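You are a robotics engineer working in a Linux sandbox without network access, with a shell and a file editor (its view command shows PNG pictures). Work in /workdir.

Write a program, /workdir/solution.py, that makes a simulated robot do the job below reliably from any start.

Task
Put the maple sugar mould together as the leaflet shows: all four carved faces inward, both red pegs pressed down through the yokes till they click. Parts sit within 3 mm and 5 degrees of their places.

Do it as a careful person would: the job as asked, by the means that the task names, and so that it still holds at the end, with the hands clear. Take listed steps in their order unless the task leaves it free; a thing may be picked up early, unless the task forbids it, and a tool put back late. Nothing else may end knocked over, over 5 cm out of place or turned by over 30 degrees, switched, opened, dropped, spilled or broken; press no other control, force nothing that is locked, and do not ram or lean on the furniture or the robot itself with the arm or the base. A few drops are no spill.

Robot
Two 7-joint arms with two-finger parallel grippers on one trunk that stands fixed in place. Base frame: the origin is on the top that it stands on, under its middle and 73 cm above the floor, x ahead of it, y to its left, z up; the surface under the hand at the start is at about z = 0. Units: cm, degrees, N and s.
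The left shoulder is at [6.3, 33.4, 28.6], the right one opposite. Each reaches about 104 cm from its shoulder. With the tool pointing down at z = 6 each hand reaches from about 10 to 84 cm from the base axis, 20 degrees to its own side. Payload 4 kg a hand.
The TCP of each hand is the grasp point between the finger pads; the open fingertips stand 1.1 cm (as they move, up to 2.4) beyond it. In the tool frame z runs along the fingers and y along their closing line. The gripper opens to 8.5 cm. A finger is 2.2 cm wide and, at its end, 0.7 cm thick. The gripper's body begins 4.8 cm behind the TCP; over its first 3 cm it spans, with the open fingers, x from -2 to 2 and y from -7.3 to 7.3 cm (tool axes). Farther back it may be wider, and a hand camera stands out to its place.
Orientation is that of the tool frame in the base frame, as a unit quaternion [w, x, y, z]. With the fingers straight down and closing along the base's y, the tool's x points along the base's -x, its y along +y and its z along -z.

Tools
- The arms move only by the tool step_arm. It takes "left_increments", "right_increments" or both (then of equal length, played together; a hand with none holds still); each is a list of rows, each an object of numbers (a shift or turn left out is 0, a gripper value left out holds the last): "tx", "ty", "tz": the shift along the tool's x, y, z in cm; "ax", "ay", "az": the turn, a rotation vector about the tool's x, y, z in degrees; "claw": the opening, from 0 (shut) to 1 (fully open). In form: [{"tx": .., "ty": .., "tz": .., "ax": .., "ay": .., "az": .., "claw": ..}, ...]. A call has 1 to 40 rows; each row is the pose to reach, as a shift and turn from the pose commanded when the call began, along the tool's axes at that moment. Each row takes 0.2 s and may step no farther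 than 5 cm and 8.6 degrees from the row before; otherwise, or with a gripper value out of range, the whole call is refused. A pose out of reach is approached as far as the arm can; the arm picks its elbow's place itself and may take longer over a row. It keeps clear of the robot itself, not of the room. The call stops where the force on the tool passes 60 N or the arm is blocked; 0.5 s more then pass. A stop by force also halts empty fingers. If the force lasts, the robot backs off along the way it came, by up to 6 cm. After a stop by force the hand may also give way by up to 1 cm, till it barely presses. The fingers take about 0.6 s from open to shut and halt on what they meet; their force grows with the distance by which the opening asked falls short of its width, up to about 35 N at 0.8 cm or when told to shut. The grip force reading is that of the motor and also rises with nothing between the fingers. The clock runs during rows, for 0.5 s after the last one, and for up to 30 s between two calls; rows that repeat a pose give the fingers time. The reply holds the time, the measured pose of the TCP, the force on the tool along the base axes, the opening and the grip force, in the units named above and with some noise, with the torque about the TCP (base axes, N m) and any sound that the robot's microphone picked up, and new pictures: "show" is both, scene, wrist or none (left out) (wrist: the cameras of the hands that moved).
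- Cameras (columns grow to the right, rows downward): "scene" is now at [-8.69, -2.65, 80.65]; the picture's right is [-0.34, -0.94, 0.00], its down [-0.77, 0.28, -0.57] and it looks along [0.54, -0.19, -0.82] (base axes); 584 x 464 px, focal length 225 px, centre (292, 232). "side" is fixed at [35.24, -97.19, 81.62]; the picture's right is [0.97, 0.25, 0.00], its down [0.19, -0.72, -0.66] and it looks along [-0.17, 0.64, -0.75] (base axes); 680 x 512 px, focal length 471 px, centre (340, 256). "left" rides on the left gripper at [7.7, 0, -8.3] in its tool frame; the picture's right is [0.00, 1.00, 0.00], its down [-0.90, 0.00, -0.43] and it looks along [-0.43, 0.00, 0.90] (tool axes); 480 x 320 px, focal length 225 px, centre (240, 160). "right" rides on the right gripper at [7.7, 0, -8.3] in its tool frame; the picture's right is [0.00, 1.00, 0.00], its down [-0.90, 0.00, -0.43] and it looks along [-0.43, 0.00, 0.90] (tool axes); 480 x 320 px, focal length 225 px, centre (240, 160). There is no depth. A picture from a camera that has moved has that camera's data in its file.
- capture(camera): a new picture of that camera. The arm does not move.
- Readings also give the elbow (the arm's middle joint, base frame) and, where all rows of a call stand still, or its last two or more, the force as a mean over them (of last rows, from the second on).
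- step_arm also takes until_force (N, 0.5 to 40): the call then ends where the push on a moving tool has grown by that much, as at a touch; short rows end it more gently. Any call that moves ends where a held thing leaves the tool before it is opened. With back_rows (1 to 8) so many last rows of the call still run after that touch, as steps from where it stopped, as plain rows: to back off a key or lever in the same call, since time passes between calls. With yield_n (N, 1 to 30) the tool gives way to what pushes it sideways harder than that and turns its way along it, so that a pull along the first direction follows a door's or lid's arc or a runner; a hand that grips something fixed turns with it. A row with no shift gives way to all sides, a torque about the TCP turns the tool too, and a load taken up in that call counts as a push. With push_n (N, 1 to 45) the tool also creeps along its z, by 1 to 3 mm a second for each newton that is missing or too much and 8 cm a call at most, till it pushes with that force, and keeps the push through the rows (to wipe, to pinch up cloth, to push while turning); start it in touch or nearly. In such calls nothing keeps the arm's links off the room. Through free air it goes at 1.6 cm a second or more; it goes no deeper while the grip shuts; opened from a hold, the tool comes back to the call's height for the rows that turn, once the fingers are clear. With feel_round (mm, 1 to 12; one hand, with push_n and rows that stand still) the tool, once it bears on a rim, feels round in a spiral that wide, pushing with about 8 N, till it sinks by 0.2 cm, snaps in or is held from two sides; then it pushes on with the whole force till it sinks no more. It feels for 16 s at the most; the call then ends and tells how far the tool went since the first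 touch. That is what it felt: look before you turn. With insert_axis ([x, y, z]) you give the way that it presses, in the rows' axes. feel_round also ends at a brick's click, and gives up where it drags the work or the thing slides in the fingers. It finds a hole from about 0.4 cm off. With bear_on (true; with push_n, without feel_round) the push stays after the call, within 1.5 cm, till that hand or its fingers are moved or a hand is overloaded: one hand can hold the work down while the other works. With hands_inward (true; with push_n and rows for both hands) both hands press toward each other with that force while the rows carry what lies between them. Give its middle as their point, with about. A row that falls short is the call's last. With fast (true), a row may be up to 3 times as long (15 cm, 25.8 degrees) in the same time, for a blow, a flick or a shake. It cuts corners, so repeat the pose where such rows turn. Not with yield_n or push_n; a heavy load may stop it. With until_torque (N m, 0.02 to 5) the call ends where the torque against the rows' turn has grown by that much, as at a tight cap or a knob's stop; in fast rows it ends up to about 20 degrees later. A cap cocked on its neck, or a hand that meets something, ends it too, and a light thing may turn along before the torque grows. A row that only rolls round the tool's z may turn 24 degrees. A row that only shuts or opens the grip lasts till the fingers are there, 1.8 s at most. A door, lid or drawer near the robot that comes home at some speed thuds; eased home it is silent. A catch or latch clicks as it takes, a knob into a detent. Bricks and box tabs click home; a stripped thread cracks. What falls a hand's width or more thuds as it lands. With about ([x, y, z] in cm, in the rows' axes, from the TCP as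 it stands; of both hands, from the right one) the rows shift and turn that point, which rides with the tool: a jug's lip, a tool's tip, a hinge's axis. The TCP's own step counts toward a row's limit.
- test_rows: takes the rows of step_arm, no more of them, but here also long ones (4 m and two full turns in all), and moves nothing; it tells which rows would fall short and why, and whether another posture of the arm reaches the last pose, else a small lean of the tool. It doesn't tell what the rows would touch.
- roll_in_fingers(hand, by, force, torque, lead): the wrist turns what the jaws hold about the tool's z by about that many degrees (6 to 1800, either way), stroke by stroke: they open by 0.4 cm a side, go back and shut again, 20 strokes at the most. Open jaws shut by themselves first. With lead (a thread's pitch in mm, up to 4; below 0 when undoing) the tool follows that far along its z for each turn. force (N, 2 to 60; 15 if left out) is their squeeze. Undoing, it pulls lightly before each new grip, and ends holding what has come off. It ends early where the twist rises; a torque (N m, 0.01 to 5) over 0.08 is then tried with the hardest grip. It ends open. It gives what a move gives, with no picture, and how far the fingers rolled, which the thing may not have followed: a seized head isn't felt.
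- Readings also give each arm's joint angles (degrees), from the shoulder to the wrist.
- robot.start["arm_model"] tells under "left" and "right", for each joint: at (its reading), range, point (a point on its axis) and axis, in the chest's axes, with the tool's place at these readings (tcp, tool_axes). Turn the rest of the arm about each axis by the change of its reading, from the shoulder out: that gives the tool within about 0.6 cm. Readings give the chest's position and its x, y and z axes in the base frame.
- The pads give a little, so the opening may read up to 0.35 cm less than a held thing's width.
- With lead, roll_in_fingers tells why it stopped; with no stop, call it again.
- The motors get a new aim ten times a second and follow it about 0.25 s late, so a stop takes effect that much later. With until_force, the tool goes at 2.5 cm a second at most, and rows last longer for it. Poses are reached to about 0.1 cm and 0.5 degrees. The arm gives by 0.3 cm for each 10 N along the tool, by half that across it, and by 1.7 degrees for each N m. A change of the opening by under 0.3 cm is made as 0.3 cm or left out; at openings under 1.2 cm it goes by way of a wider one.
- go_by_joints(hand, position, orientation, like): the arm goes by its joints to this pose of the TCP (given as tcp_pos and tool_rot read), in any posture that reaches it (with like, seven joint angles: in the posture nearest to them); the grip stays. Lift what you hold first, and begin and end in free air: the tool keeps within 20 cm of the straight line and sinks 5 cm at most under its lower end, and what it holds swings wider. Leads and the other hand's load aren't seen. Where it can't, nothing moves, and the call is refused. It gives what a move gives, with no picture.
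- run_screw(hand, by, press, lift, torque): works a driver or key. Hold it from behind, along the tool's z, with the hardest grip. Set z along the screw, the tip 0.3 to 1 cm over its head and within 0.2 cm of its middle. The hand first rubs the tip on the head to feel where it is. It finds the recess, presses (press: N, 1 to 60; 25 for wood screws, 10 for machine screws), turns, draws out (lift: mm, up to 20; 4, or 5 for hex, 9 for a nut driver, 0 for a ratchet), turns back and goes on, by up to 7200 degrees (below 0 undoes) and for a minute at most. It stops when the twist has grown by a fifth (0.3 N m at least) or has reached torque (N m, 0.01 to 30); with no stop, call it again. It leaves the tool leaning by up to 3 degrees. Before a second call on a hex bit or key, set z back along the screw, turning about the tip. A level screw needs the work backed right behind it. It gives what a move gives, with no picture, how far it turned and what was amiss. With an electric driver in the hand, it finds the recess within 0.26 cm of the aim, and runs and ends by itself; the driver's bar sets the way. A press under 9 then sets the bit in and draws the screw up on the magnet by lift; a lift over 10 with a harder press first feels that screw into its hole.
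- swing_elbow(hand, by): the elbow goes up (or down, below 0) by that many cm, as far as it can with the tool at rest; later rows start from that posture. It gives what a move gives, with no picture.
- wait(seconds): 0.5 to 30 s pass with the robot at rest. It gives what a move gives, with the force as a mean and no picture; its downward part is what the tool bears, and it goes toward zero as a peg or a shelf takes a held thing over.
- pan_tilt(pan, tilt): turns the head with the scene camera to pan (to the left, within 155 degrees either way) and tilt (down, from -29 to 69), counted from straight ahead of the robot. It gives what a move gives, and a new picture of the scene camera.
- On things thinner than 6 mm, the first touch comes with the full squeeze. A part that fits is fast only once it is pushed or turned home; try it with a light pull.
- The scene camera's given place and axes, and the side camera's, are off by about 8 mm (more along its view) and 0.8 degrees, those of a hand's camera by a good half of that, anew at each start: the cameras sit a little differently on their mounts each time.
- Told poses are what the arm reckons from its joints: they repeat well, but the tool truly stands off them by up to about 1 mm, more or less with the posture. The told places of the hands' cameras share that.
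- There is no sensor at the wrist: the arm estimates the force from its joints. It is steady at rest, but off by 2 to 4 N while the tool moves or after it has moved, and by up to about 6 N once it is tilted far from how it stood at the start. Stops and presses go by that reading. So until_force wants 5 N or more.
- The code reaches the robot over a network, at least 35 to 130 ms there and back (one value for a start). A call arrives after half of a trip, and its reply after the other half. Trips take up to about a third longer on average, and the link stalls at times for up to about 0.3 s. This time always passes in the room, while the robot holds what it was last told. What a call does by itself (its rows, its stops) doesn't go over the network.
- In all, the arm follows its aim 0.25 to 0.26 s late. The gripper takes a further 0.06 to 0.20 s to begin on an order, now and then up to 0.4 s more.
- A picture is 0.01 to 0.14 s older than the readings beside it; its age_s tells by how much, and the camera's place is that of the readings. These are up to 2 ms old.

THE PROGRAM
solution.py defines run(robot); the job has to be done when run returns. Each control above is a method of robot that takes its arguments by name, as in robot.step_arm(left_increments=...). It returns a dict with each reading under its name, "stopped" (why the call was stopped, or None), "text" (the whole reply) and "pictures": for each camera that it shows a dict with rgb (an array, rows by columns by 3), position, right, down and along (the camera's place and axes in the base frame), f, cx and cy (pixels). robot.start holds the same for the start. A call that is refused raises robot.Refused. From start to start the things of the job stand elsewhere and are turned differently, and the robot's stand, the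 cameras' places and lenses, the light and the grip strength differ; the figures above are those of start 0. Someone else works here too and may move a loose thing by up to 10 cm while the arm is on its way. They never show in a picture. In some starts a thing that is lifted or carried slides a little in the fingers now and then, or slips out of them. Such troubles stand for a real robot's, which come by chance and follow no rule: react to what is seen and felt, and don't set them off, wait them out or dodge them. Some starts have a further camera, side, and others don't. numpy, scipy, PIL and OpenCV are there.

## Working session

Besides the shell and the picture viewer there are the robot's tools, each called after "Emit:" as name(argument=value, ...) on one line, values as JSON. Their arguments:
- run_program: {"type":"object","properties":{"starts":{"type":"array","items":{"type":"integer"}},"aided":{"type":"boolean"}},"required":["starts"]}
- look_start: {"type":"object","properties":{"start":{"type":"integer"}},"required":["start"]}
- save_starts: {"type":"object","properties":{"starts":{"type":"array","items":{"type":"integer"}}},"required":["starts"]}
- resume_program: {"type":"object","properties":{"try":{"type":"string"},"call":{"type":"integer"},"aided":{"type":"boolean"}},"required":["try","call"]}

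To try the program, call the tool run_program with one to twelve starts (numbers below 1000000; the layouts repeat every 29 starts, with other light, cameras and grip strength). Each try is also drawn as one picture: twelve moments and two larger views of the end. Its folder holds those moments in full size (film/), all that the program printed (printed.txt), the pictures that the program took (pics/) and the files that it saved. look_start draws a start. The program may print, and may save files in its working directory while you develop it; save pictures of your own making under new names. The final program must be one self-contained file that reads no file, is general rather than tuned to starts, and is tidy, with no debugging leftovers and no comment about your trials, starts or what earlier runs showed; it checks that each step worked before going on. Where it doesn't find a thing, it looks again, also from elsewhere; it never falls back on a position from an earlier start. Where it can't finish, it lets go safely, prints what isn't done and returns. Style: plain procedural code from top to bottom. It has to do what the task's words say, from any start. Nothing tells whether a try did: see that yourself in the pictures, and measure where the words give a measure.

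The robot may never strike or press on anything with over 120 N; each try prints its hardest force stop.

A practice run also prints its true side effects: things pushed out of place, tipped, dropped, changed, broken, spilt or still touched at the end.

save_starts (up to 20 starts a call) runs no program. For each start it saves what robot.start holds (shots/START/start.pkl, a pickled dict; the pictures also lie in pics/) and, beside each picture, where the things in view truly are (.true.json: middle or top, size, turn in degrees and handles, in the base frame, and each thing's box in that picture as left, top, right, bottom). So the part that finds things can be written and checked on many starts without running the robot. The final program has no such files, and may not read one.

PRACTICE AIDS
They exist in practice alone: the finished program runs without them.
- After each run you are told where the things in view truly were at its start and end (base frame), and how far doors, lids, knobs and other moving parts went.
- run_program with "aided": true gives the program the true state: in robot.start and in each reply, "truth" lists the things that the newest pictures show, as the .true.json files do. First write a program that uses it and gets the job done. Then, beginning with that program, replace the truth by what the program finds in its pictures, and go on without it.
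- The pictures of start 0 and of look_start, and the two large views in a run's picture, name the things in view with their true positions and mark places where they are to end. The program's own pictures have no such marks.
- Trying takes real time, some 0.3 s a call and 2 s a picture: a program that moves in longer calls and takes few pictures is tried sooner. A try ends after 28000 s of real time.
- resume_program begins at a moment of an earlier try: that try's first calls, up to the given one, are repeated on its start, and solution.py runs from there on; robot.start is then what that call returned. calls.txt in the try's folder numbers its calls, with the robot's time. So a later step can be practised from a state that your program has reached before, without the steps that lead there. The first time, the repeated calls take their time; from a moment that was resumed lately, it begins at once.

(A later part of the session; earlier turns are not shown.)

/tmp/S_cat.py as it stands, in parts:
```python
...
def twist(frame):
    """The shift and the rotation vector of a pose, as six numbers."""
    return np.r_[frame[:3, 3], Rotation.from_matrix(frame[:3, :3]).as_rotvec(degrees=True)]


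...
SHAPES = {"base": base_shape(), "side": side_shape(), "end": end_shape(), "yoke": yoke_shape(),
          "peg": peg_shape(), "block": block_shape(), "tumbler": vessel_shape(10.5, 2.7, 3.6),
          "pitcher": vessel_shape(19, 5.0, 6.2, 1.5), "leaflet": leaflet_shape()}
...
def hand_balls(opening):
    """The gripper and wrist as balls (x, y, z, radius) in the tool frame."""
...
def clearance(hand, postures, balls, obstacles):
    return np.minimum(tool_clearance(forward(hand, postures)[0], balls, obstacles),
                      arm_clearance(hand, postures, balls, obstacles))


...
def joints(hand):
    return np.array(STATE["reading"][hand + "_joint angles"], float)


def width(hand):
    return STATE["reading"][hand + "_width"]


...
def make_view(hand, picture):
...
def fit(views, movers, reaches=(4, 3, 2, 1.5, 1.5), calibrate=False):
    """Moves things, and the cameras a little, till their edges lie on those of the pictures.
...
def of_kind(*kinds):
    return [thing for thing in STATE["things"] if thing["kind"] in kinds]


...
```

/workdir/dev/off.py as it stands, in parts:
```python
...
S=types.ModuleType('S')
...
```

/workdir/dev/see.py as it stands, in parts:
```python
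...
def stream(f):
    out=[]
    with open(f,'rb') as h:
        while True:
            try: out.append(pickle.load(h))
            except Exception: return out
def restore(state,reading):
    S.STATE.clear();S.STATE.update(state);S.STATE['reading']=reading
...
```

View /tmp/a.png

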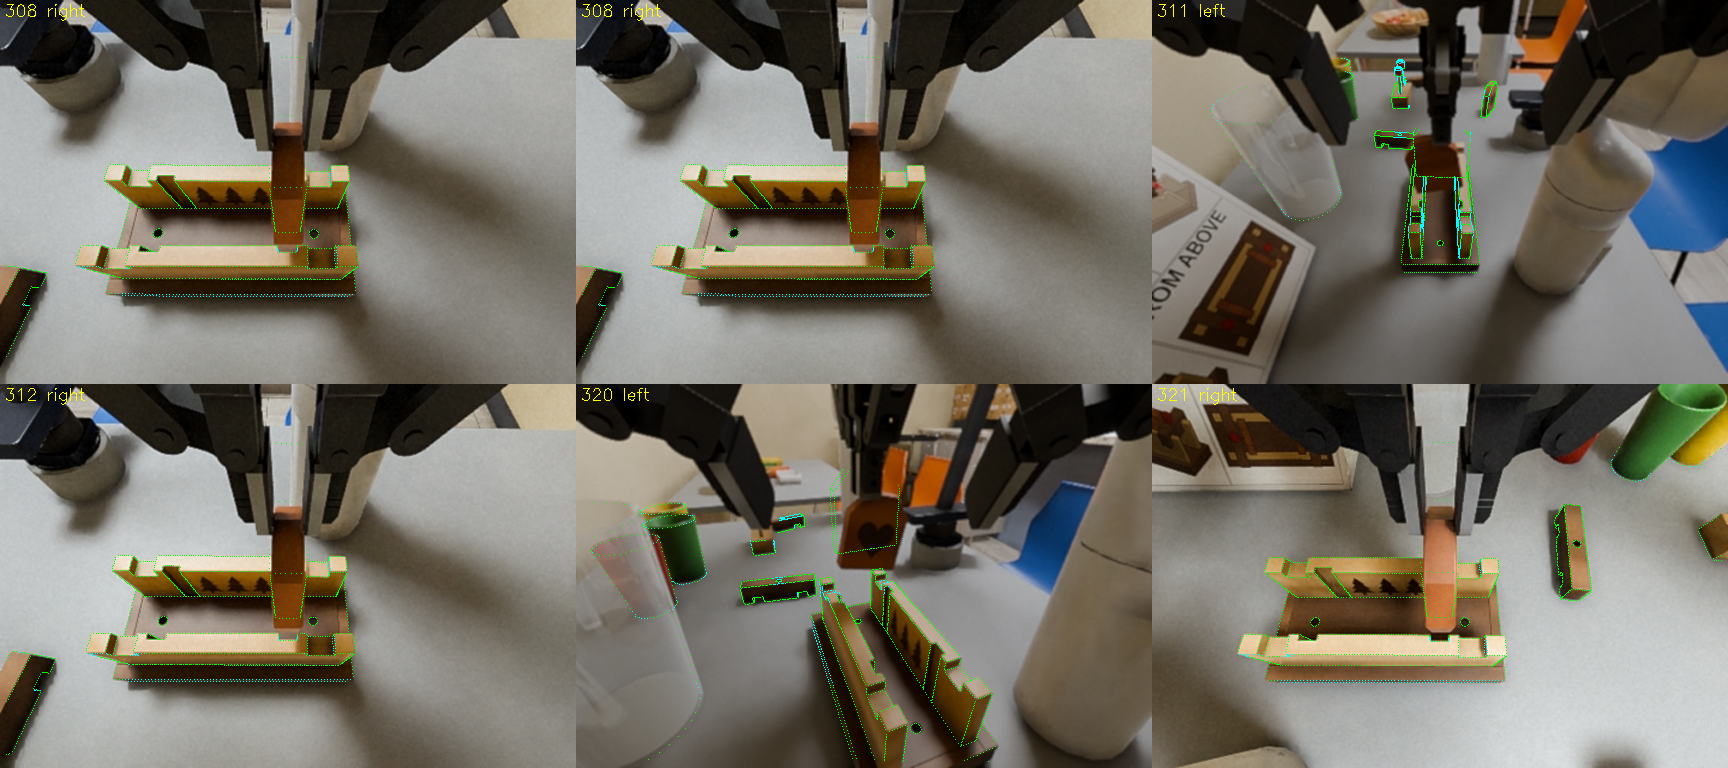

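```bash
cd /workdir; cat > /tmp/pit.py <<'E'
import sys;sys.path.insert(0,'/workdir/dev')
from see import *
ST=stream(sys.argv[1]+'/states.pkl'); last=None
for n,s in enumerate(ST):
    d=[(t['kind'],S.twist(t['pose'])[:3].round(0).tolist()) for t in s['things'] if t['kind']==sys.argv[2]]
    if d!=last: print(n,d,[round(t['match'],2) for t in s['things'] if t['kind']==sys.argv[2]])
    last=d
E
python3 /tmp/pit.py runs/019_start122 pitcher; sed -n '/^\[388 /,/^\[486 /p' runs/019_start122/log.txt | cut -c1-200 | grep -v "found\|seated"
```

```text
0 [] []
36 [('pitcher', [45.0, 20.0, 0.0])] [np.float64(0.43)]
435 [('pitcher', [42.0, -42.0, -0.0])] [np.float64(0.12)]
459 [('pitcher', [42.0, -38.0, -0.0])] [np.float64(0.11)]
570 [('pitcher', [38.0, -72.0, 0.0])] [np.float64(0.16)]
845 [('pitcher', [42.0, -69.0, -0.0])] [np.float64(0.13)]
872 [('pitcher', [42.0, -39.0, 0.0])] [np.float64(0.12)]
917 [('pitcher', [43.0, -41.0, -0.0])] [np.float64(0.11)]
1026 [('pitcher', [38.0, -72.0, 0.0])] [np.float64(0.15)]
[388 1288s] carving end [ 0.    -0.219] 25
[388 1288s] carving end [ 0.662 -0.288] 25
[388 1288s] carving end [ 1. -1.] 0
[388 1288s] plan end left 119.858 [  0.      1.722   4.161  90.729 -90.729  52.382] stage [  20.    6.    0.   -0.   -0. -120.]
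[393 1343s] refit end [ 0.071  0.001 -0.026  0.004 -0.413 -0.002] 0.813 187.200
[393 1343s] around [('end', (0.81), 187)]
[395 1347s] refit end [-0.02   0.001 -0.032 -0.002  0.223  0.002] 0.841 189.000
[397 1349s] refit end [-0.012  0.001 -0.015  0.001  0.065  0.002] 0.817 189.000
[398 1351s] picked [ 0.007  0.018  0.018  0.042 -0.013 -0.203] 6.210
[399 1353s] STOP step_arm stopped in row 6 (left hand): the held thing left the tool; the commanded pose is now the measured one
[399 1353s] FAILED
[459 1530s] carving end [ 0.    -0.214] 23
[459 1530s] carving end [ 0.656 -0.281] 23
[459 1530s] carving end [ 1. -1.] 0
[459 1530s] plan end left 162.433 [  0.      1.722   4.161  90.729 -90.729  52.382] stage [ 38.  18.   0.   0.   0. 180.]
[463 1562s] refit end [ 0.073  0.001  0.002  0.003 -0.32  -0.001] 0.805 187.200
[463 1562s] around [('end', (0.81), 187)]
[465 1566s] refit end [-0.009  0.001 -0.028 -0.003  0.286  0.002] 0.856 189.000
[467 1568s] refit end [-0.012  0.001 -0.007  0.002 -0.073  0.001] 0.788 189.000
[468 1570s] picked [-0.066  0.002 -0.029 -0.164  0.105 -0.163] 6.210
[473 1582s] watch 0 999
[474 1582s] around []
[474 1582s] held [ 0.044  0.     0.065  0.02  -0.19  -0.085] 0.636 0.636 127.000 1
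[475 1586s] STOP step_arm stopped in row 13 (left hand): the force on the tool changed by as much as was asked; the commanded pose now lies on the
[477 1592s] put down -0.184
[481 1596s] refit end [-0.017 -0.02  -0.    -0.003  0.    -0.086] 0.696 185.400
[484 1602s] carving end [0.56 0.  ] 1
[484 1602s] plan end right 35.179 [   0.       0.       5.699 -180.       0.       0.   ] mould [21.485 28.39   2.167 -0.045 -0.075  0.776]
[489 1631s] refit end [-0.022 -0.021 -0.    -0.     0.001  0.326] 0.862 139.900
[489 1631s] around [('end', (0.87), 139), ('yoke', (0.84), 192)]
[491 1635s] refit end [-0.041  0.012 -0.    -0.001  0.    -0.219] 0.920 136.000
[493 1638s] refit end [-0.029 -0.034  0.    -0.    -0.     0.436] 0.835 128.600
[494 1639s] picked [-0.025  0.024 -0.049 -0.076  0.002 -0.365] 1.400
[497 1654s] watch 10 104.514
[500 1661s] held [ 0.083  0.018 -0.039 -0.005 -0.329 -0.03 ] 0.690 0.690 159.000 1
[500 1661s] mould [((0.89), 571), ((0.89), 474), ((0.92), 468), ((0.69), 161)] [ 0.059  0.016 -0.018 -0.01  -0.206 -0.023]
[500 1661s] miss [-0.043  0.01  -2.965  0.035 -0.232 -0.535]
[503 1665s] held [ 0.083  0.017 -0.038 -0.01  -0.373 -0.022] 0.632 0.632 157.000 1
[503 1665s] mould [((0.87), 533), ((0.87), 475), ((0.89), 412), ((0.71), 152)] [ 0.07   0.016 -0.026 -0.014 -0.263 -0.02 ]
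[503 1665s] miss [ 0.029 -0.007 -0.667  0.016 -0.288  0.064]
[506 1667s] held [ 0.074  0.014 -0.029 -0.001 -0.321 -0.016] 0.594 0.594 155.400 85
[506 1667s] mould [((0.88), 524), ((0.72), 469), ((0.92), 397), ((0.65), 149)] [ 0.065  0.012 -0.02  -0.003 -0.227 -0.007]
[506 1667s] miss [-0.029  0.018 -0.396 -0.078  0.458  0.067]
[507 1672s] last [ 0.011  0.008 -0.016 -0.081 -0.23   0.067]
[511 1680s] mould [((0.86), 521), ((0.81), 286), ((0.89), 203), ((0.44), 18)] [ 0.069  0.001 -0.019  0.001 -0.105 -0.001]
[511 1680s] down 0 [-0.015  0.001  0.056  0.03   0.091 -0.331] 0.061 [ 1.7 -0.4  5.5]
[516 1684s] plan end left 48.366 [ -0.44    0.      7.341   0.    165.      0.   ] mould [  21.643   18.349    2.184    0.088   -0.087 -179.207]
[521 1705s] refit end [ 0.026 -0.039 -0.     0.001  0.    -0.743] 0.817 150.700
[521 1705s] around [('end', (0.83), 150), ('yoke', (0.73), 234)]
[523 1710s] refit end [ 0.025 -0.     0.     0.001 -0.001  0.175] 0.734 137.200
[525 1712s] refit end [ 0.049 -0.001  0.     0.001  0.     0.218] 0.816 126.300
[526 1714s] picked [-0.027 -0.013  0.004 -0.1   -0.287 -0.427] 1.400
[531 1724s] DROP left the tool travel end [22.39  8.15 19.52]
[532 1725s] SOUND heard: thud
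[533 1727s] FAILED
[600 1955s] carving end [0.    0.528] 25
[600 1955s] carving end [-1.  1.] 0
[600 1955s] plan end right 105.849 [  0.      1.722   4.161  90.729 -90.729  52.382] stage [32. -6.  0.  0.  0.  0.]
[605 1994s] refit end [ 0.029  0.     0.01  -0.    -0.351  0.003] 0.732 169.000
[605 1994s] around [('block', (0.93), 154), ('end', (0.81), 169), ('yoke', (0.89), 283)]
[607 1998s] refit end [-0.015 -0.001 -0.037 -0.003  0.23  -0.002] 0.630 189.000
[609 2001s] refit end [ 0.001 -0.    -0.057 -0.006  0.195 -0.001] 0.751 189.000
[610 2003s] picked [-0.068  0.026  0.026 -0.09  -0.205 -0.202] 6.210
[613 2016s] watch 0 999
[614 2016s] around [('yoke', (0.91), 222)]
[614 2016s] held [ 0.016  0.025 -0.021  0.01   0.66  -0.004] 0.689 0.689 125.000 1
[616 2025s] put down -0.144
[620 2030s] refit end [-0.008 -0.012 -0.    -0.002 -0.001  0.09 ] 0.867 185.400
[624 2041s] carving end [-0.265  0.628] 2
[624 2041s] plan end right 15.169 [  0.      0.      7.399   0.    180.      0.   ] mould [  21.587   18.397    2.182    0.111   -0.053 -179.244]
[627 2052s] refit end [ 0.05  -0.058 -0.    -0.    -0.     0.247] 0.882 155.200
[627 2052s] around [('block', (0.93), 136), ('end', (0.88), 155), ('yoke', (0.89), 243), ('yoke', (0.95), 262)]
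[629 2056s] refit end [ 0.01   0.027 -0.    -0.001  0.    -0.014] 0.916 147.800
[631 2058s] refit end [ 0.046  0.003 -0.    -0.     0.    -0.121] 0.833 134.000
[632 2060s] picked [-0.049 -0.015 -0.069  0.296 -0.042  0.064] 1.400
[635 2066s] watch 10 93.630
[638 2073s] SLID [ 0.166  0.004 -0.189 -0.015 -0.896 -0.011] 0.671 0.671 182.900 1
[638 2073s] mould [((0.89), 532), ((0.91), 527), ((0.9), 539), ((0.71), 253), ((0.72), 181)] [ 0.013  0.004 -0.041 -0.017 -0.038 -0.014]
[638 2073s] miss [-0.061 -0.03  -3.206 -0.256  0.989 -0.08 ]
[641 2077s] held [ 0.012  0.013 -0.034 -0.    -0.075 -0.007] 0.676 0.676 175.000 1
[641 2077s] mould [((0.89), 526), ((0.82), 529), ((0.91), 476), ((0.71), 226), ((0.76), 173)] [ 0.024  0.013 -0.061 -0.003 -0.109 -0.012]
[641 2077s] miss [ 0.001 -0.015 -0.665  0.22  -0.077 -0.362]
[644 2079s] held [-0.003  0.013 -0.008  0.007 -0.024 -0.006] 0.619 0.619 176.700 1
[644 2079s] mould [((0.86), 524), ((0.87), 529), ((0.9), 463), ((0.69), 224), ((0.68), 175)] [ 0.015  0.013 -0.043  0.007 -0.096 -0.011]
[644 2079s] miss [-0.027 -0.042 -0.335 -0.163  0.215  0.103]
[645 2082s] last [ 0.038  0.081 -0.115  0.409 -0.131  0.098]
[647 2090s] STOP step_arm stopped in row 22 (right hand): the force on the tool changed by as much as was asked; the commanded pose now lies on th
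[649 2090s] mould [((0.85), 543), ((0.84), 437), ((0.85), 320), ((0.65), 194), ((0.63), 41)] [-0.003 -0.001 -0.013  0.001 -0.133 -0.   ]
[649 2090s] down 0 [-0.034 -0.077  0.237 -0.236  0.057 -0.437] 0.243 [-0.4  1.7  3.6]
[654 2095s] plan yoke left 21.403 [  -5.45     0.       3.186 -180.       0.       0.   ] mould [  21.659   15.892    5.983    0.1     -0.046 -179.186]
[659 2121s] refit yoke [-0.062  0.134  0.    -0.     0.    -0.045] 0.793 131.200
[659 2121s] around [('yoke', (0.79), 130)]
[661 2125s] refit yoke [ 0.007 -0.002 -0.     0.    -0.    -0.147] 0.699 121.600
[663 2127s] refit yoke [ 0.011 -0.004 -0.     0.    -0.001 -0.103] 0.672 114.300
[664 2129s] picked [ 0.016  0.002  0.071  0.081  0.104 -0.128] 2.000
[668 2146s] watch 19 105.038
[672 2152s] held [-0.013 -0.007  0.047 -0.006 -0.171 -0.197] 0.704 0.704 247.200 1
[672 2152s] mould [((0.78), 443), ((0.9), 366), ((0.82), 304), ((0.68), 128), ((0.69), 191), ((0.77), 247)] [-0.008 -0.004  0.034 -0.006 -0.078 -0.192]
[672 2152s] miss [ 0.037 -0.128 -3.748 -0.12  -0.124 -0.795]
[675 2156s] held [-0.013 -0.013  0.052 -0.011 -0.112 -0.18 ] 0.836 0.836 244.900 1
[675 2156s] mould [((0.8), 315), ((0.9), 306), ((0.79), 241), ((0.59), 106), ((0.55), 156), ((0.92), 243)] [-0.007 -0.012  0.044 -0.012 -0.047 -0.164]
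[675 2156s] miss [-0.019  0.032 -0.668 -0.084 -0.079  0.606]
[678 2159s] held [-0.017 -0.011  0.053 -0.01  -0.438 -0.147] 0.828 0.828 245.900 1
[678 2159s] mould [((0.82), 263), ((0.89), 301), ((0.81), 244), ((0.57), 102), ((0.33), 178), ((0.91), 244)] [-0.013 -0.011  0.048 -0.009 -0.265 -0.145]
[678 2159s] miss [-0.028  0.022 -0.443  0.226  0.059  0.136]
[679 2161s] last [-0.018 -0.    -0.043  0.226  0.059  0.136]
[683 2165s] held [-0.022 -0.019  0.062 -0.01  -0.308 -0.125] 0.790 0.790 233.200 1
[683 2165s] mould [((0.83), 265), ((0.89), 272), ((0.81), 288), ((0.53), 83), ((0.66), 206), ((0.88), 233)] [-0.015 -0.017  0.051 -0.01  -0.157 -0.1  ]
[683 2165s] down 0 [-0.015 -0.055 -0.022 -0.217 -0.212 -0.097] 0.002 [ 1.8 -0.4  1.4]
[688 2171s] plan yoke right 22.998 [   5.45     0.       3.186 -180.       0.       0.   ] mould [21.449 30.88   5.975 -0.012 -0.06   0.649]
[692 2199s] refit yoke [-0.048 -0.013 -0.     0.    -0.001  0.269] 0.927 179.200
[692 2199s] around [('block', (0.89), 108), ('yoke', (0.93), 179)]
[694 2203s] refit yoke [-0.039  0.014 -0.     0.    -0.002 -0.282] 0.880 171.800
[696 2205s] refit yoke [-0.023  0.004  0.     0.    -0.     0.205] 0.802 116.400
[697 2207s] picked [-0.019  0.029 -0.004 -0.127 -0.061  0.117] 2.000
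[701 2215s] watch 11 105.203
[705 2224s] held [ 0.094  0.001 -0.1   -0.008  0.698 -0.014] 0.713 0.713 219.300 1
[705 2224s] mould [((0.83), 476), ((0.88), 316), ((0.77), 189), ((0.53), 69), ((0.84), 189), ((0.86), 260), ((0.79), 221)] [ 0.083  0.002 -0.076 -0.007  0.49  -0.007]
[705 2224s] miss [-0.164  0.034 -3.946 -0.041  0.764  0.329]
[708 2227s] held [ 0.081 -0.001 -0.081 -0.007  0.538 -0.025] 0.701 0.701 218.200 1
[708 2227s] mould [((0.81), 438), ((0.88), 191), ((0.75), 150), ((0.37), 49), ((0.83), 101), ((0.9), 111), ((0.75), 220)] [ 0.056  0.    -0.045 -0.007  0.36  -0.017]
[708 2227s] miss [ 0.122 -0.042 -0.73  -0.003 -0.598  0.054]
[711 2230s] held [ 0.082  0.002 -0.084 -0.003  0.531 -0.017] 0.743 0.743 213.200 1
[711 2230s] mould [((0.72), 433), ((0.94), 179), ((0.83), 147), ((0.4), 68), ((0.78), 86), ((0.85), 84), ((0.81), 216)] [ 0.069  0.003 -0.062 -0.003  0.391 -0.01 ]
[711 2230s] miss [-0.019  0.019 -0.345 -0.081  0.18  -0.306]
[712 2232s] last [-0.012  0.019  0.015 -0.082  0.065 -0.306]
[716 2236s] held [ 0.072  0.001 -0.076 -0.007  0.657  0.001] 0.741 0.741 202.500 1
[716 2236s] mould [((0.77), 415), ((0.88), 102), ((0.93), 148), ((0.63), 119), ((0.69), 39), ((0.79), 43), ((0.79), 205)] [ 0.037  0.004 -0.029 -0.008  0.414  0.006]
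[716 2236s] down 0 [ 0.026 -0.025  0.021  0.004 -0.178  0.211] 0.038 [ 0.9 -1.4  4.7]
[721 2241s] plan peg right 16.187 [   0.       0.      10.286 -180.       0.       0.   ] mould [21.662 15.884  1.878 -0.039 -0.049 90.727]
[725 2276s] refit peg [-0.07   0.001  0.    -0.    -0.    -0.007] 0.780 44.400
[725 2276s] around [('tumbler', (0.91), 74), ('block', (0.94), 74)]
[727 2280s] refit peg [-0.012  0.002 -0.     0.    -0.     0.   ] 0.737 68.100
[729 2282s] refit peg [-0.039 -0.008 -0.     0.    -0.     0.   ] 0.740 109.000
[730 2284s] picked [-0.031 -0.025  0.013  0.231  0.134  0.084] 2.000
[735 2293s] DROP left the tool travel peg [33.19 -5.67 23.39]
[736 2294s] SOUND heard: thud, thud
[737 2296s] FAILED
[801 2506s] PUSH right [  36.391  -13.298    4.397 -180.       0.       0.   ] [ 0.  13.9  0. ] True
[805 2543s] refit peg [ 0.001  0.073  0.011  0.52   0.    -0.05 ] 0.652 114.600
[807 2551s] STOP step_arm stopped in row 11 (right hand): the force on the tool changed by as much as was asked; the commanded pose now lies on th
[808 2559s] pushed [-0.021 13.998 -0.387] [ 2.4 -0.2  2.3]
[809 2560s] FAILED
[872 2753s] PUSH left [ 36.414 -24.652   2.774   0.    180.     -0.   ] [ 0.  13.9  0. ] False
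[877 2813s] refit peg [-0.     0.14  -0.002  0.405  0.    -0.033] 0.655 92.200
[880 2828s] pushed [-0.024 13.322  0.696] [ 2.1 -6.5  8.8]
[881 2829s] FAILED
[942 3029s] plan peg right 135.698 [ -1.293   0.     10.06    0.    150.      0.   ] mould [21.457 30.919  1.893 -0.061 -0.061 90.725]
[945 3051s] refit peg [ 0.011 -0.019  0.11   0.026  0.    -0.002] 0.791 118.800
[945 3051s] around [('block', (0.95), 152)]
[947 3055s] refit peg [ 0.002  0.027  0.02   0.263  0.    -0.025] 0.720 138.300
[949 3057s] refit peg [ 0.     0.018 -0.     0.138  0.001 -0.013] 0.749 153.500
[950 3059s] picked [-0.001 -0.03  -0.001 -0.106 -0.043  0.185] 2.000
[954 3069s] watch 13 92.883
[957 3076s] SLID [ 0.002  0.018  0.135 -0.018 -1.332  0.026] 0.685 0.685 217.800 1
[957 3076s] mould [((0.57), 326), ((0.92), 294), ((0.81), 283), ((0.84), 183), ((0.83), 77), ((0.84), 168), ((0.87), 414), ((0.79), 214)] [-0.     0.019  0.002 -0.016 -0.035  0.023]
[957 3076s] miss [-0.407 -0.027 -1.7    0.19   1.441 -0.155]
[960 3080s] held [ 0.13   0.024  0.044 -0.001 -0.865 -0.014] 0.632 0.632 207.600 1
[960 3080s] mould [((0.61), 326), ((0.93), 315), ((0.84), 301), ((0.79), 205), ((0.84), 77), ((0.85), 168), ((0.9), 415), ((0.7), 209)] [ 0.044  0.024  0.038 -0.006 -0.129 -0.003]
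[960 3080s] miss [-0.006 -0.051 -0.71  -0.311 -0.011 -0.156]
[963 3083s] SLID [ 0.143  0.021  0.224 -0.004 -0.181 -0.006] 0.703 0.596 199.600 85
[963 3083s] mould [((0.62), 334), ((0.94), 324), ((0.85), 303), ((0.84), 200), ((0.84), 77), ((0.84), 168), ((0.9), 404), ((0.85), 198)] [-0.003  0.019 -0.005 -0.006  0.223  0.001]
[963 3083s] miss [ 0.085  0.027 -0.127  0.092 -0.18   0.234]
[964 3088s] last [ 0.004  0.05   0.022  0.151 -0.122  0.333]
[968 3097s] mould [((0.58), 347), ((0.92), 339), ((0.84), 227), ((0.71), 141), ((0.86), 48), ((0.82), 113), ((0.7), 279), ((0.56), 59)] [ 0.014 -0.006 -0.048  0.008  0.439 -0.014]
[968 3097s] down 0 [-0.004 -0.072  0.131 -0.268  0.004 -0.164] 0.136 [-2.  -1.6  7.8]
[980 3129s] STOP step_arm stopped in row 16 (right hand): the force on the tool changed by as much as was asked; the commanded pose now lies on th
[980 3129s] touch 0.635 [-0.3 -0.6  2.7]
[981 3135s] SOUND heard: snap
[981 3135s] pressed 0.035 [-1.3 -4.6 25.7] True
[983 3137s] plan peg left 39.032 [   0.       0.      10.286 -180.       0.       0.   ] mould [ 21.647  15.83    1.886   0.058  -0.055 -89.152]
[989 3172s] refit peg [-0.054  0.045  0.     0.    -0.     0.005] 0.329 42.600
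[989 3172s] FAILED
[1045 3334s] FAILED
[1048 3364s] cpu 647.237
```

View /workdir/runs/019_start122/film.png

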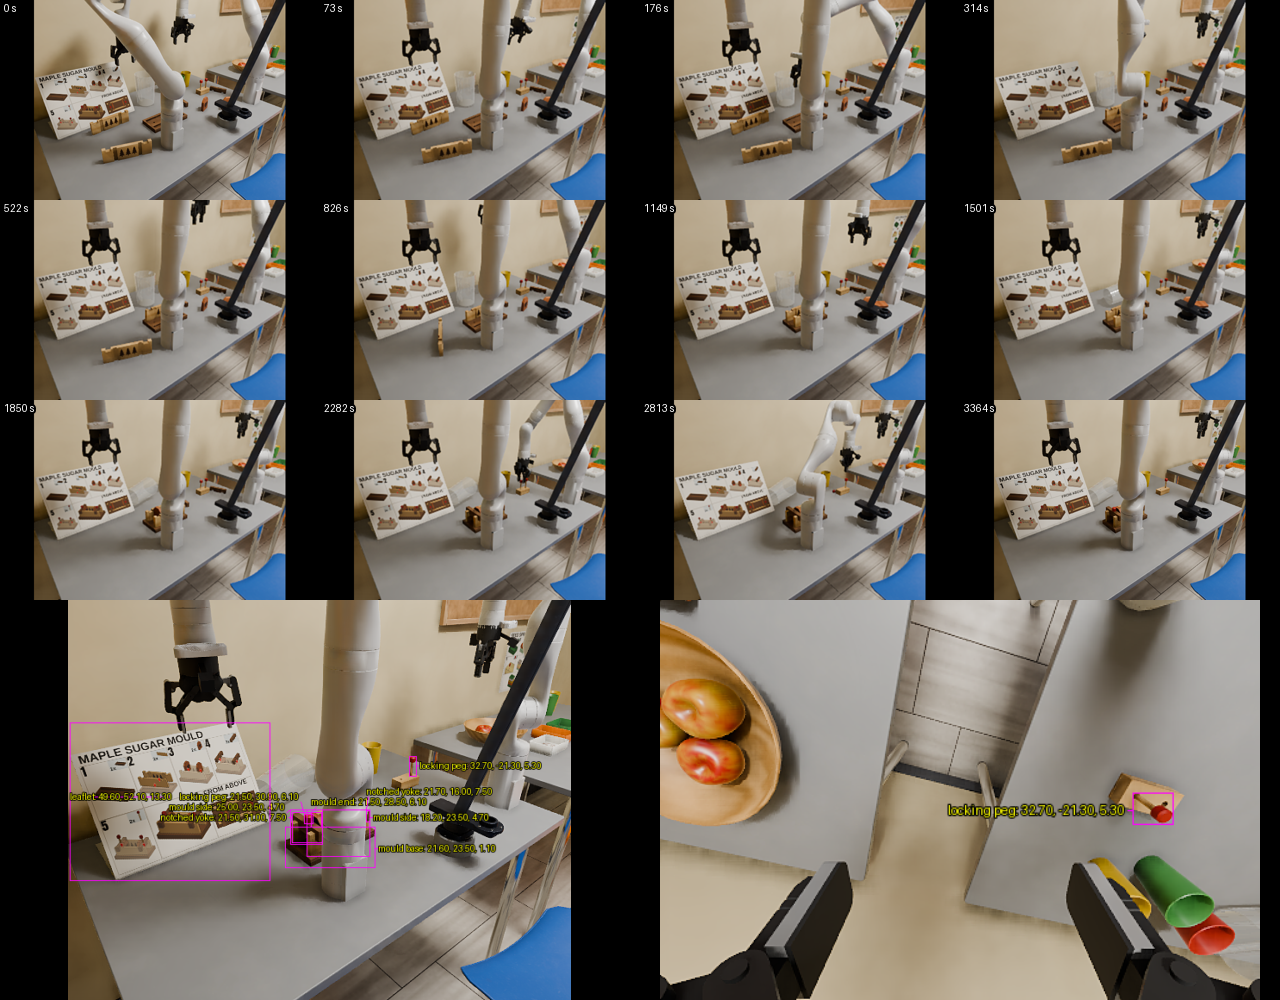

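```bash
cd /workdir; cat > /tmp/pit2.py <<'E'
import sys;sys.path.insert(0,'/workdir/dev')
from see import *
P=stream('runs/019_start122/pics.pkl')
for n,hand,pic,reading,state in P:
    if 380<=n<=420:
        restore(state,reading); p,=S.of_kind('pitcher'); ob=[(p['pose']@f,h,r) for f,h,r in S.SHAPES['pitcher']['bulk']]
        v=S.make_view(hand,pic); q=dict(p); S.fit([v],[(q,S.SETTLED)])
        print(n,hand,f"pitcher match {q['match']:.2f} n {q['count']:.0f}",[ (h,S.clearance(h,[S.joints(h)],S.hand_balls(S.width(h)),ob).round(1),S.joints(h),reading[h+'_elbow']) for h in ('left',)])
E
OMP_NUM_THREADS=1 python3 /tmp/pit2.py; sed -n 388,408p runs/019_start122/calls.txt
```

```text
382 right pitcher match 0.00 n 0 [('left', array([16.5]), array([ -23.7,   -2.7,   11.2,  101.2,    0.6,   81.4, -130.2]), [4.09, 32.79, 70.61])]
385 right pitcher match 0.00 n 0 [('left', array([16.5]), array([ -23.7,   -2.7,   11.2,  101.2,    0.6,   81.4, -130.2]), [4.09, 32.79, 70.61])]
388 right pitcher match 0.00 n 14 [('left', array([16.5]), array([ -23.7,   -2.7,   11.2,  101.2,    0.6,   81.4, -130.2]), [4.09, 32.79, 70.61])]
393 left pitcher match 0.00 n 0 [('left', array([28.5]), array([ 85.4,  32. ,  11.5, 104. , -53.2,  35.1, -89.6]), [8.3, 10.69, 64.21])]
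395 left pitcher match 0.00 n 0 [('left', array([29.]), array([ 78.7,  41.6,   2. , 107.2, -67.8,  24.3, -70.6]), [12.01, 5.71, 60.0])]
397 left pitcher match 0.00 n 0 [('left', array([29.4]), array([ 74.6,  46.6,  -4.3, 107.5, -75.7,  18.8, -60.2]), [14.6, 3.7, 57.5])]
404 left pitcher match 0.03 n 66 [('left', array([15.]), array([ 47.1,   1.2,   1.4,  99.3,  11.2,  69.2, 131.1]), [6.99, 32.69, 70.71])]
406 left pitcher match 0.03 n 56 [('left', array([13.5]), array([ 64.4,  -8.5,  -1.4, 106.2,  -0.3,  82. ,  94.1]), [3.81, 38.9, 70.21])]
408 left pitcher match 0.03 n 64 [('left', array([13.3]), array([ 34.1, -10. ,   1.3, 107.5,   0.2,  82.6,  57.1]), [0.3, 37.49, 70.0])]
410 left pitcher match 0.11 n 33 [('left', array([16.6]), array([ 37.9,   0.7,  -9.2,  98.1,   3.8,  77.9, -47.7]), [6.72, 33.19, 70.71])]
412 left pitcher match 0.02 n 34 [('left', array([20.5]), array([-18.3,  -2.4,  12.1, 101.1,  -2. ,  77.2,  31. ]), [4.31, 33.0, 70.59])]
414 left pitcher match 0.02 n 38 [('left', array([15.5]), array([  49.5,    1.7,  -10.5,   97.2,    2.7,   85.6, -150.3]), [7.22, 32.48, 70.59])]
416 left pitcher match 0.05 n 16 [('left', array([15.4]), array([-26.7, -11.7,   1.3, 109.9,  11. ,  76.4, -64. ]), [-1.79, 29.7, 69.82])]
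418 left pitcher match 0.01 n 55 [('left', array([15.6]), array([ -28.3,   -9.2,   -1.6,  108.1,   -8.5,   72.3, -136.3]), [-0.21, 30.31, 70.08])]
388 1287.9 s capture
389 1318.9 s step_arm
390 1328.5 s go_by_joints
391 1336.9 s go_by_joints
392 1342.6 s go_by_joints
393 1342.7 s capture
394 1346.8 s step_arm
395 1346.9 s capture
396 1349.1 s step_arm
397 1349.2 s capture
398 1351.1 s step_arm
399 1352.7 s step_arm
400 1355.5 s step_arm
401 1356.6 s go_by_joints
402 1368.9 s go_by_joints
403 1370.5 s step_arm
404 1370.5 s capture
405 1373.2 s go_by_joints
406 1373.3 s capture
407 1376.0 s go_by_joints
408 1376.1 s capture
```

```bash
cd /workdir; cat > /tmp/pit2.py <<'E'
import sys;sys.path.insert(0,'/workdir/dev')
from see import *
P=stream('runs/019_start122/pics.pkl')
for n,hand,pic,reading,state in P:
    if 320<=n<=404:
        restore(state,reading); p,=S.of_kind('pitcher'); ob=[(p['pose']@f,h,r) for f,h,r in S.SHAPES['pitcher']['bulk']]
        v=S.make_view(hand,pic); q=dict(p); S.fit([v],[(q,S.SETTLED)])
        print(n,hand,f"pitcher match {q['match']:.2f} n {q['count']:.0f}",[ (h,S.clearance(h,[S.joints(h)],S.hand_balls(S.width(h)),ob).round(1)[0],S.joints(h).round().tolist()) for h in (hand,)])
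E
OMP_NUM_THREADS=1 python3 /tmp/pit2.py | sed 's/np.float64//'; sed -n 360,388p runs/019_start122/calls.txt | tr '\n' ';'
```

```text
320 left pitcher match 0.31 n 36 [('left', (8.9), [-31.0, 11.0, -0.0, 124.0, -22.0, 74.0, -28.0])]
321 right pitcher match 0.00 n 0 [('right', (14.5), [71.0, 35.0, -3.0, 76.0, 2.0, 69.0, 106.0])]
327 left pitcher match 0.51 n 64 [('left', (15.0), [38.0, 1.0, -8.0, 99.0, 12.0, 69.0, 131.0])]
329 left pitcher match 0.48 n 54 [('left', (13.5), [64.0, -8.0, -2.0, 106.0, -0.0, 82.0, 94.0])]
331 left pitcher match 0.39 n 64 [('left', (13.3), [34.0, -10.0, 1.0, 108.0, 0.0, 83.0, 57.0])]
333 left pitcher match 0.51 n 32 [('left', (16.6), [39.0, 1.0, -8.0, 98.0, 4.0, 78.0, -48.0])]
335 left pitcher match 0.29 n 34 [('left', (20.5), [-28.0, -2.0, 3.0, 101.0, -2.0, 77.0, 31.0])]
337 left pitcher match 0.17 n 37 [('left', (15.4), [50.0, 2.0, -10.0, 97.0, 3.0, 86.0, -150.0])]
339 left pitcher match 0.16 n 14 [('left', (15.4), [-28.0, -12.0, 1.0, 110.0, 11.0, 76.0, -64.0])]
341 left pitcher match 0.34 n 55 [('left', (15.6), [-28.0, -9.0, -2.0, 108.0, -8.0, 72.0, -136.0])]
345 right pitcher match 0.52 n 43 [('right', (20.5), [38.0, 2.0, -8.0, 99.0, 12.0, 70.0, 131.0])]
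347 right pitcher match 0.38 n 38 [('right', (13.5), [63.0, -8.0, -3.0, 106.0, -0.0, 82.0, 94.0])]
349 right pitcher match 0.00 n 0 [('right', (13.4), [33.0, -10.0, 0.0, 107.0, -0.0, 83.0, 58.0])]
351 right pitcher match 0.50 n 14 [('right', (21.3), [37.0, 1.0, -10.0, 98.0, 4.0, 78.0, -48.0])]
353 right pitcher match 0.00 n 0 [('right', (20.5), [-21.0, -3.0, 9.0, 101.0, -2.0, 77.0, 31.0])]
355 right pitcher match 0.58 n 21 [('right', (15.5), [47.0, 2.0, -13.0, 97.0, 3.0, 86.0, -151.0])]
357 right pitcher match 0.00 n 0 [('right', (15.4), [-26.0, -12.0, 2.0, 110.0, 11.0, 76.0, -64.0])]
359 right pitcher match 0.69 n 15 [('right', (15.6), [-26.0, -9.0, 0.0, 108.0, -8.0, 72.0, -136.0])]
362 left pitcher match 0.17 n 24 [('left', (6.6), [40.0, 5.0, -4.0, 126.0, 3.0, 54.0, 20.0])]
365 left pitcher match 0.38 n 29 [('left', (7.2), [5.0, -3.0, 1.0, 134.0, -6.0, 52.0, -54.0])]
368 left pitcher match 0.29 n 7 [('left', (5.7), [26.0, -6.0, 2.0, 135.0, -8.0, 58.0, 136.0])]
372 right pitcher match 0.00 n 0 [('right', (6.6), [64.0, 47.0, -2.0, 57.0, -4.0, 78.0, -70.0])]
375 right pitcher match 0.47 n 29 [('right', (9.8), [73.0, 38.0, -1.0, 72.0, -2.0, 60.0, 11.0])]
379 right pitcher match 0.25 n 15 [('right', (15.0), [78.0, 31.0, -1.0, 88.0, 3.0, 57.0, 154.0])]
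382 right pitcher match 0.00 n 0 [('right', (7.8), [20.0, 7.0, 1.0, 134.0, -9.0, 57.0, -16.0])]
385 right pitcher match 0.00 n 0 [('right', (6.4), [85.0, -6.0, -0.0, 136.0, -0.0, 54.0, 1.0])]
388 right pitcher match 0.00 n 14 [('right', (7.8), [108.0, 13.0, -51.0, 134.0, 18.0, 60.0, 5.0])]
393 left pitcher match 0.00 n 0 [('left', (28.5), [85.0, 32.0, 12.0, 104.0, -53.0, 35.0, -90.0])]
395 left pitcher match 0.00 n 0 [('left', (29.0), [79.0, 42.0, 2.0, 107.0, -68.0, 24.0, -71.0])]
397 left pitcher match 0.00 n 0 [('left', (29.4), [75.0, 47.0, -4.0, 108.0, -76.0, 19.0, -60.0])]
404 left pitcher match 0.03 n 66 [('left', (15.0), [47.0, 1.0, 1.0, 99.0, 11.0, 69.0, 131.0])]
360 1202.0 s go_by_joints;361 1210.7 s go_by_joints;362 1210.8 s capture;363 1211.7 s go_by_joints;364 1216.3 s go_by_joints;365 1216.4 s capture;366 1217.2 s go_by_joints;367 1227.7 s go_by_joints;368 1227.8 s capture;369 1242.0 s go_by_joints;370 1245.1 s go_by_joints;371 1249.2 s go_by_joints;372 1249.3 s capture;373 1250.7 s go_by_joints;374 1255.7 s go_by_joints;375 1255.8 s capture;376 1257.1 s go_by_joints;377 1265.4 s go_by_joints;378 1267.3 s go_by_joints;379 1267.3 s capture;380 1268.7 s go_by_joints;381 1278.1 s go_by_joints;382 1278.2 s capture;383 1279.6 s go_by_joints;384 1283.3 s go_by_joints;385 1283.4 s capture;386 1284.7 s go_by_joints;387 1287.8 s go_by_joints;388 1287.9 s capture;
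```

```bash
cd /workdir; ls; ls src dev runs; wc -l src/*.py; cat dev/build.sh; cat dev/devtail.py; cat dev/drops.py
```

```text
dev
pics
runs
shots
solution.py
src
start0
dev:
build.sh
case.py
devtail.py
drops.py
e1.py
e2.py
e3.py
ed.py
ev.sh
ev2.sh
evalt.py
fa.sh
fake.py
fall.py
fallen.py
fb.py
flip.py
i.py
kin.py
kin2.py
lg.sh
lib0.py
lst.py
lying.py
m1.png
m2.png
m3.png
m4.png
meas.pkl
meas.py
mkcases.py
mont.py
odd.py
off.py
offset.py
ov.py
pl.py
replay.py
resume.py
see.py
stats.py
strip.py
tile.py
tum.py
ys.py

runs:
003_start0
004_start13
005_start1
005_start16
005_start17
005_start2
005_start25
005_start9
006_start27
006_start4
006_start5
006_start8
007_start11
007_start24
007_start4
007_start7
008_start11
008_start2
008_start24
008_start27
008_start6
008_start7
009_start11
009_start2
009_start24
009_start27
010_start0
010_start1
010_start2
010_start24
010_start27
010_start3
011_start1
011_start10
011_start12
011_start14
011_start15
011_start24
011_start4
011_start5
011_start6
011_start7
011_start8
011_start9
012_start14
012_start16
012_start17
012_start18
012_start19
012_start20
012_start21
012_start22
013_start14
013_start16
013_start17
013_start18
014_start16
015_start0
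015_start11
015_start19
015_start2
015_start20
015_start21
015_start22
015_start23
015_start25
015_start26
015_start28
015_start3
016_start1
016_start10
016_start12
016_start13
016_start14
016_start15
016_start24
016_start27
016_start4
016_start5
016_start7
016_start8
017_start11
017_start19
017_start20
017_start21
017_start22
017_start23
017_start26
017_start28
017_start3
017_start6
017_start8
017_start9
018_start100
018_start101
018_start102
018_start103
018_start104
018_start105
018_start106
018_start107
018_start108
018_start109
018_start110
018_start111
019_start112
019_start113
019_start114
019_start115
019_start116
019_start117
019_start118
019_start119
019_start120
019_start121
019_start122
019_start123

src:
1_head.py
2_shapes.py
3_arm.py
4_vision.py
5_look.py
6_plan.py
7_work.py
    68 src/1_head.py
   166 src/2_shapes.py
   363 src/3_arm.py
   532 src/4_vision.py
   382 src/5_look.py
   251 src/6_plan.py
   400 src/7_work.py
  2162 total
#!/bin/bash
cd /workdir; cat src/*.py dev/devtail.py "$@" > solution.py; python3 -c "import solution"


# ---- dev only
import pickle, time, copy
np.set_printoptions(precision=3, suppress=True, linewidth=200)
LOG, CALLS = [], [0]
def note(*a):
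    LOG.append(f"[{CALLS[0]} {STATE['reading']['time']:.0f}s] " + " ".join(f"{x:.3f}" if isinstance(x, float) else str(x).replace("np.float64", "") for x in a))
    open("log.txt", "a").write(LOG[-1] + "\n")
_call, _look, _run = call, look, run
def snapshot():
    return copy.deepcopy({k: v for k, v in STATE.items() if k not in ("robot", "reading")})
def call(control, **k):
    pickle.dump(snapshot(), STATES); STATES.flush()
    try:
        r = _call(control, **k)
    except STATE["robot"].Refused as e:
        CALLS[0] += 1; note("REFUSED", control, str(e)[:150], *([joints(k["hand"]), np.array(k["like"])] if "like" in k else [])); raise
    CALLS[0] += 1
    if control == "capture":
        pickle.dump((CALLS[0], k["camera"], r["pictures"][k["camera"]], {a: b for a, b in STATE["reading"].items() if a not in ("pictures", "truth")} | {"truth": r.get("truth")}, snapshot()), PICS); PICS.flush()
    else:
        if r["stopped"]: note("STOP", control, r["stopped"][:120])
        for line in r["text"].split("\n"):
            if "sound" in line or "heard" in line or "out of reach" in line: note("SOUND", line[:160])
    return r
def run(robot):
    global PICS, STATES
    PICS, STATES = open("pics.pkl", "wb"), open("states.pkl", "wb")
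    t0 = time.process_time()
    _run(robot)
    note("cpu", time.process_time() - t0)
STOP_AFTER = 12


# ---- dev only: lets parts fall on purpose, to practise the recovery
STOP_AFTER = 16
FATE, DROPPED = {}, []
_move, _gbj, _pick, _law = move, go_by_joints, pick, look_at_work
def pick(thing, grip):
    if "rng" not in FATE: FATE["rng"] = np.random.default_rng(int(abs(STATE["robot"].start["left_tcp_pos"][0]) * 1000) + SALT)
    r = FATE["rng"]; FATE["how"] = None
    if r.random() < CHANCE[thing["kind"]] and DROPPED.count(thing["kind"]) < 1:
        FATE.update(how=r.choice(["lift", "travel", "above"], p=WHERE), z=(thing["pose"] @ grip["tool"])[2, 3] + r.uniform(4, 12), share=r.random() ** 0.6, n=r.integers(1, 4))
    return _pick(thing, grip)
def drop(hand):
    r = FATE["rng"]; part = held_parts()[0]; DROPPED.append(part["kind"]); how = FATE["how"]; FATE["how"] = None
    tilt = dict(ax=float(np.clip(r.normal(0, 3), -2.9, 2.9)), ay=float(np.clip(r.normal(0, 3), -2.9, 2.9)))
    if how == "above": tilt = {k: v * 0.3 for k, v in tilt.items()}
    step(hand, [tilt, {k: 2 * v for k, v in tilt.items()}])
    note("DROP left the tool", how, part["kind"], tool_pose(hand)[:3, 3])
    step(hand, [{"claw": min(1, (width(hand) + 1.5) / 8.5)}] * 5); step(hand, [{"claw": 0}] * 3)
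def move(hand, *targets, **k):
    if FATE.get("how") == "lift" and is_holding(hand) and targets[-1][2, 3] > FATE["z"]:
        _move(hand, raised(targets[-1], FATE["z"] - targets[-1][2, 3]), **k); drop(hand); return False
    return _move(hand, *targets, **k)
def go_by_joints(hand, posture, splits=2):
    if FATE.get("how") == "travel" and is_holding(hand) and splits == 2:
        _gbj(hand, joints(hand) + FATE["share"] * (posture - joints(hand)), 1); drop(hand); return False
    return _gbj(hand, posture, splits)
def look_at_work(thing, *a, **k):
    if FATE.get("how") == "above":
        FATE["n"] -= 1
        if FATE["n"] == 0: drop(thing["hand"])
    return _law(thing, *a, **k)
_ns = next_step
def next_step():
    global STOP_AFTER
    if STATE["reading"]["time"] > 3300: STOP_AFTER = -1; print("TIME CAP"); return False
    return _ns()
SALT, CHANCE, WHERE = 3, dict(side=0.25, end=0.35, yoke=0.35, peg=0.45), [0.2, 0.45, 0.35]
```

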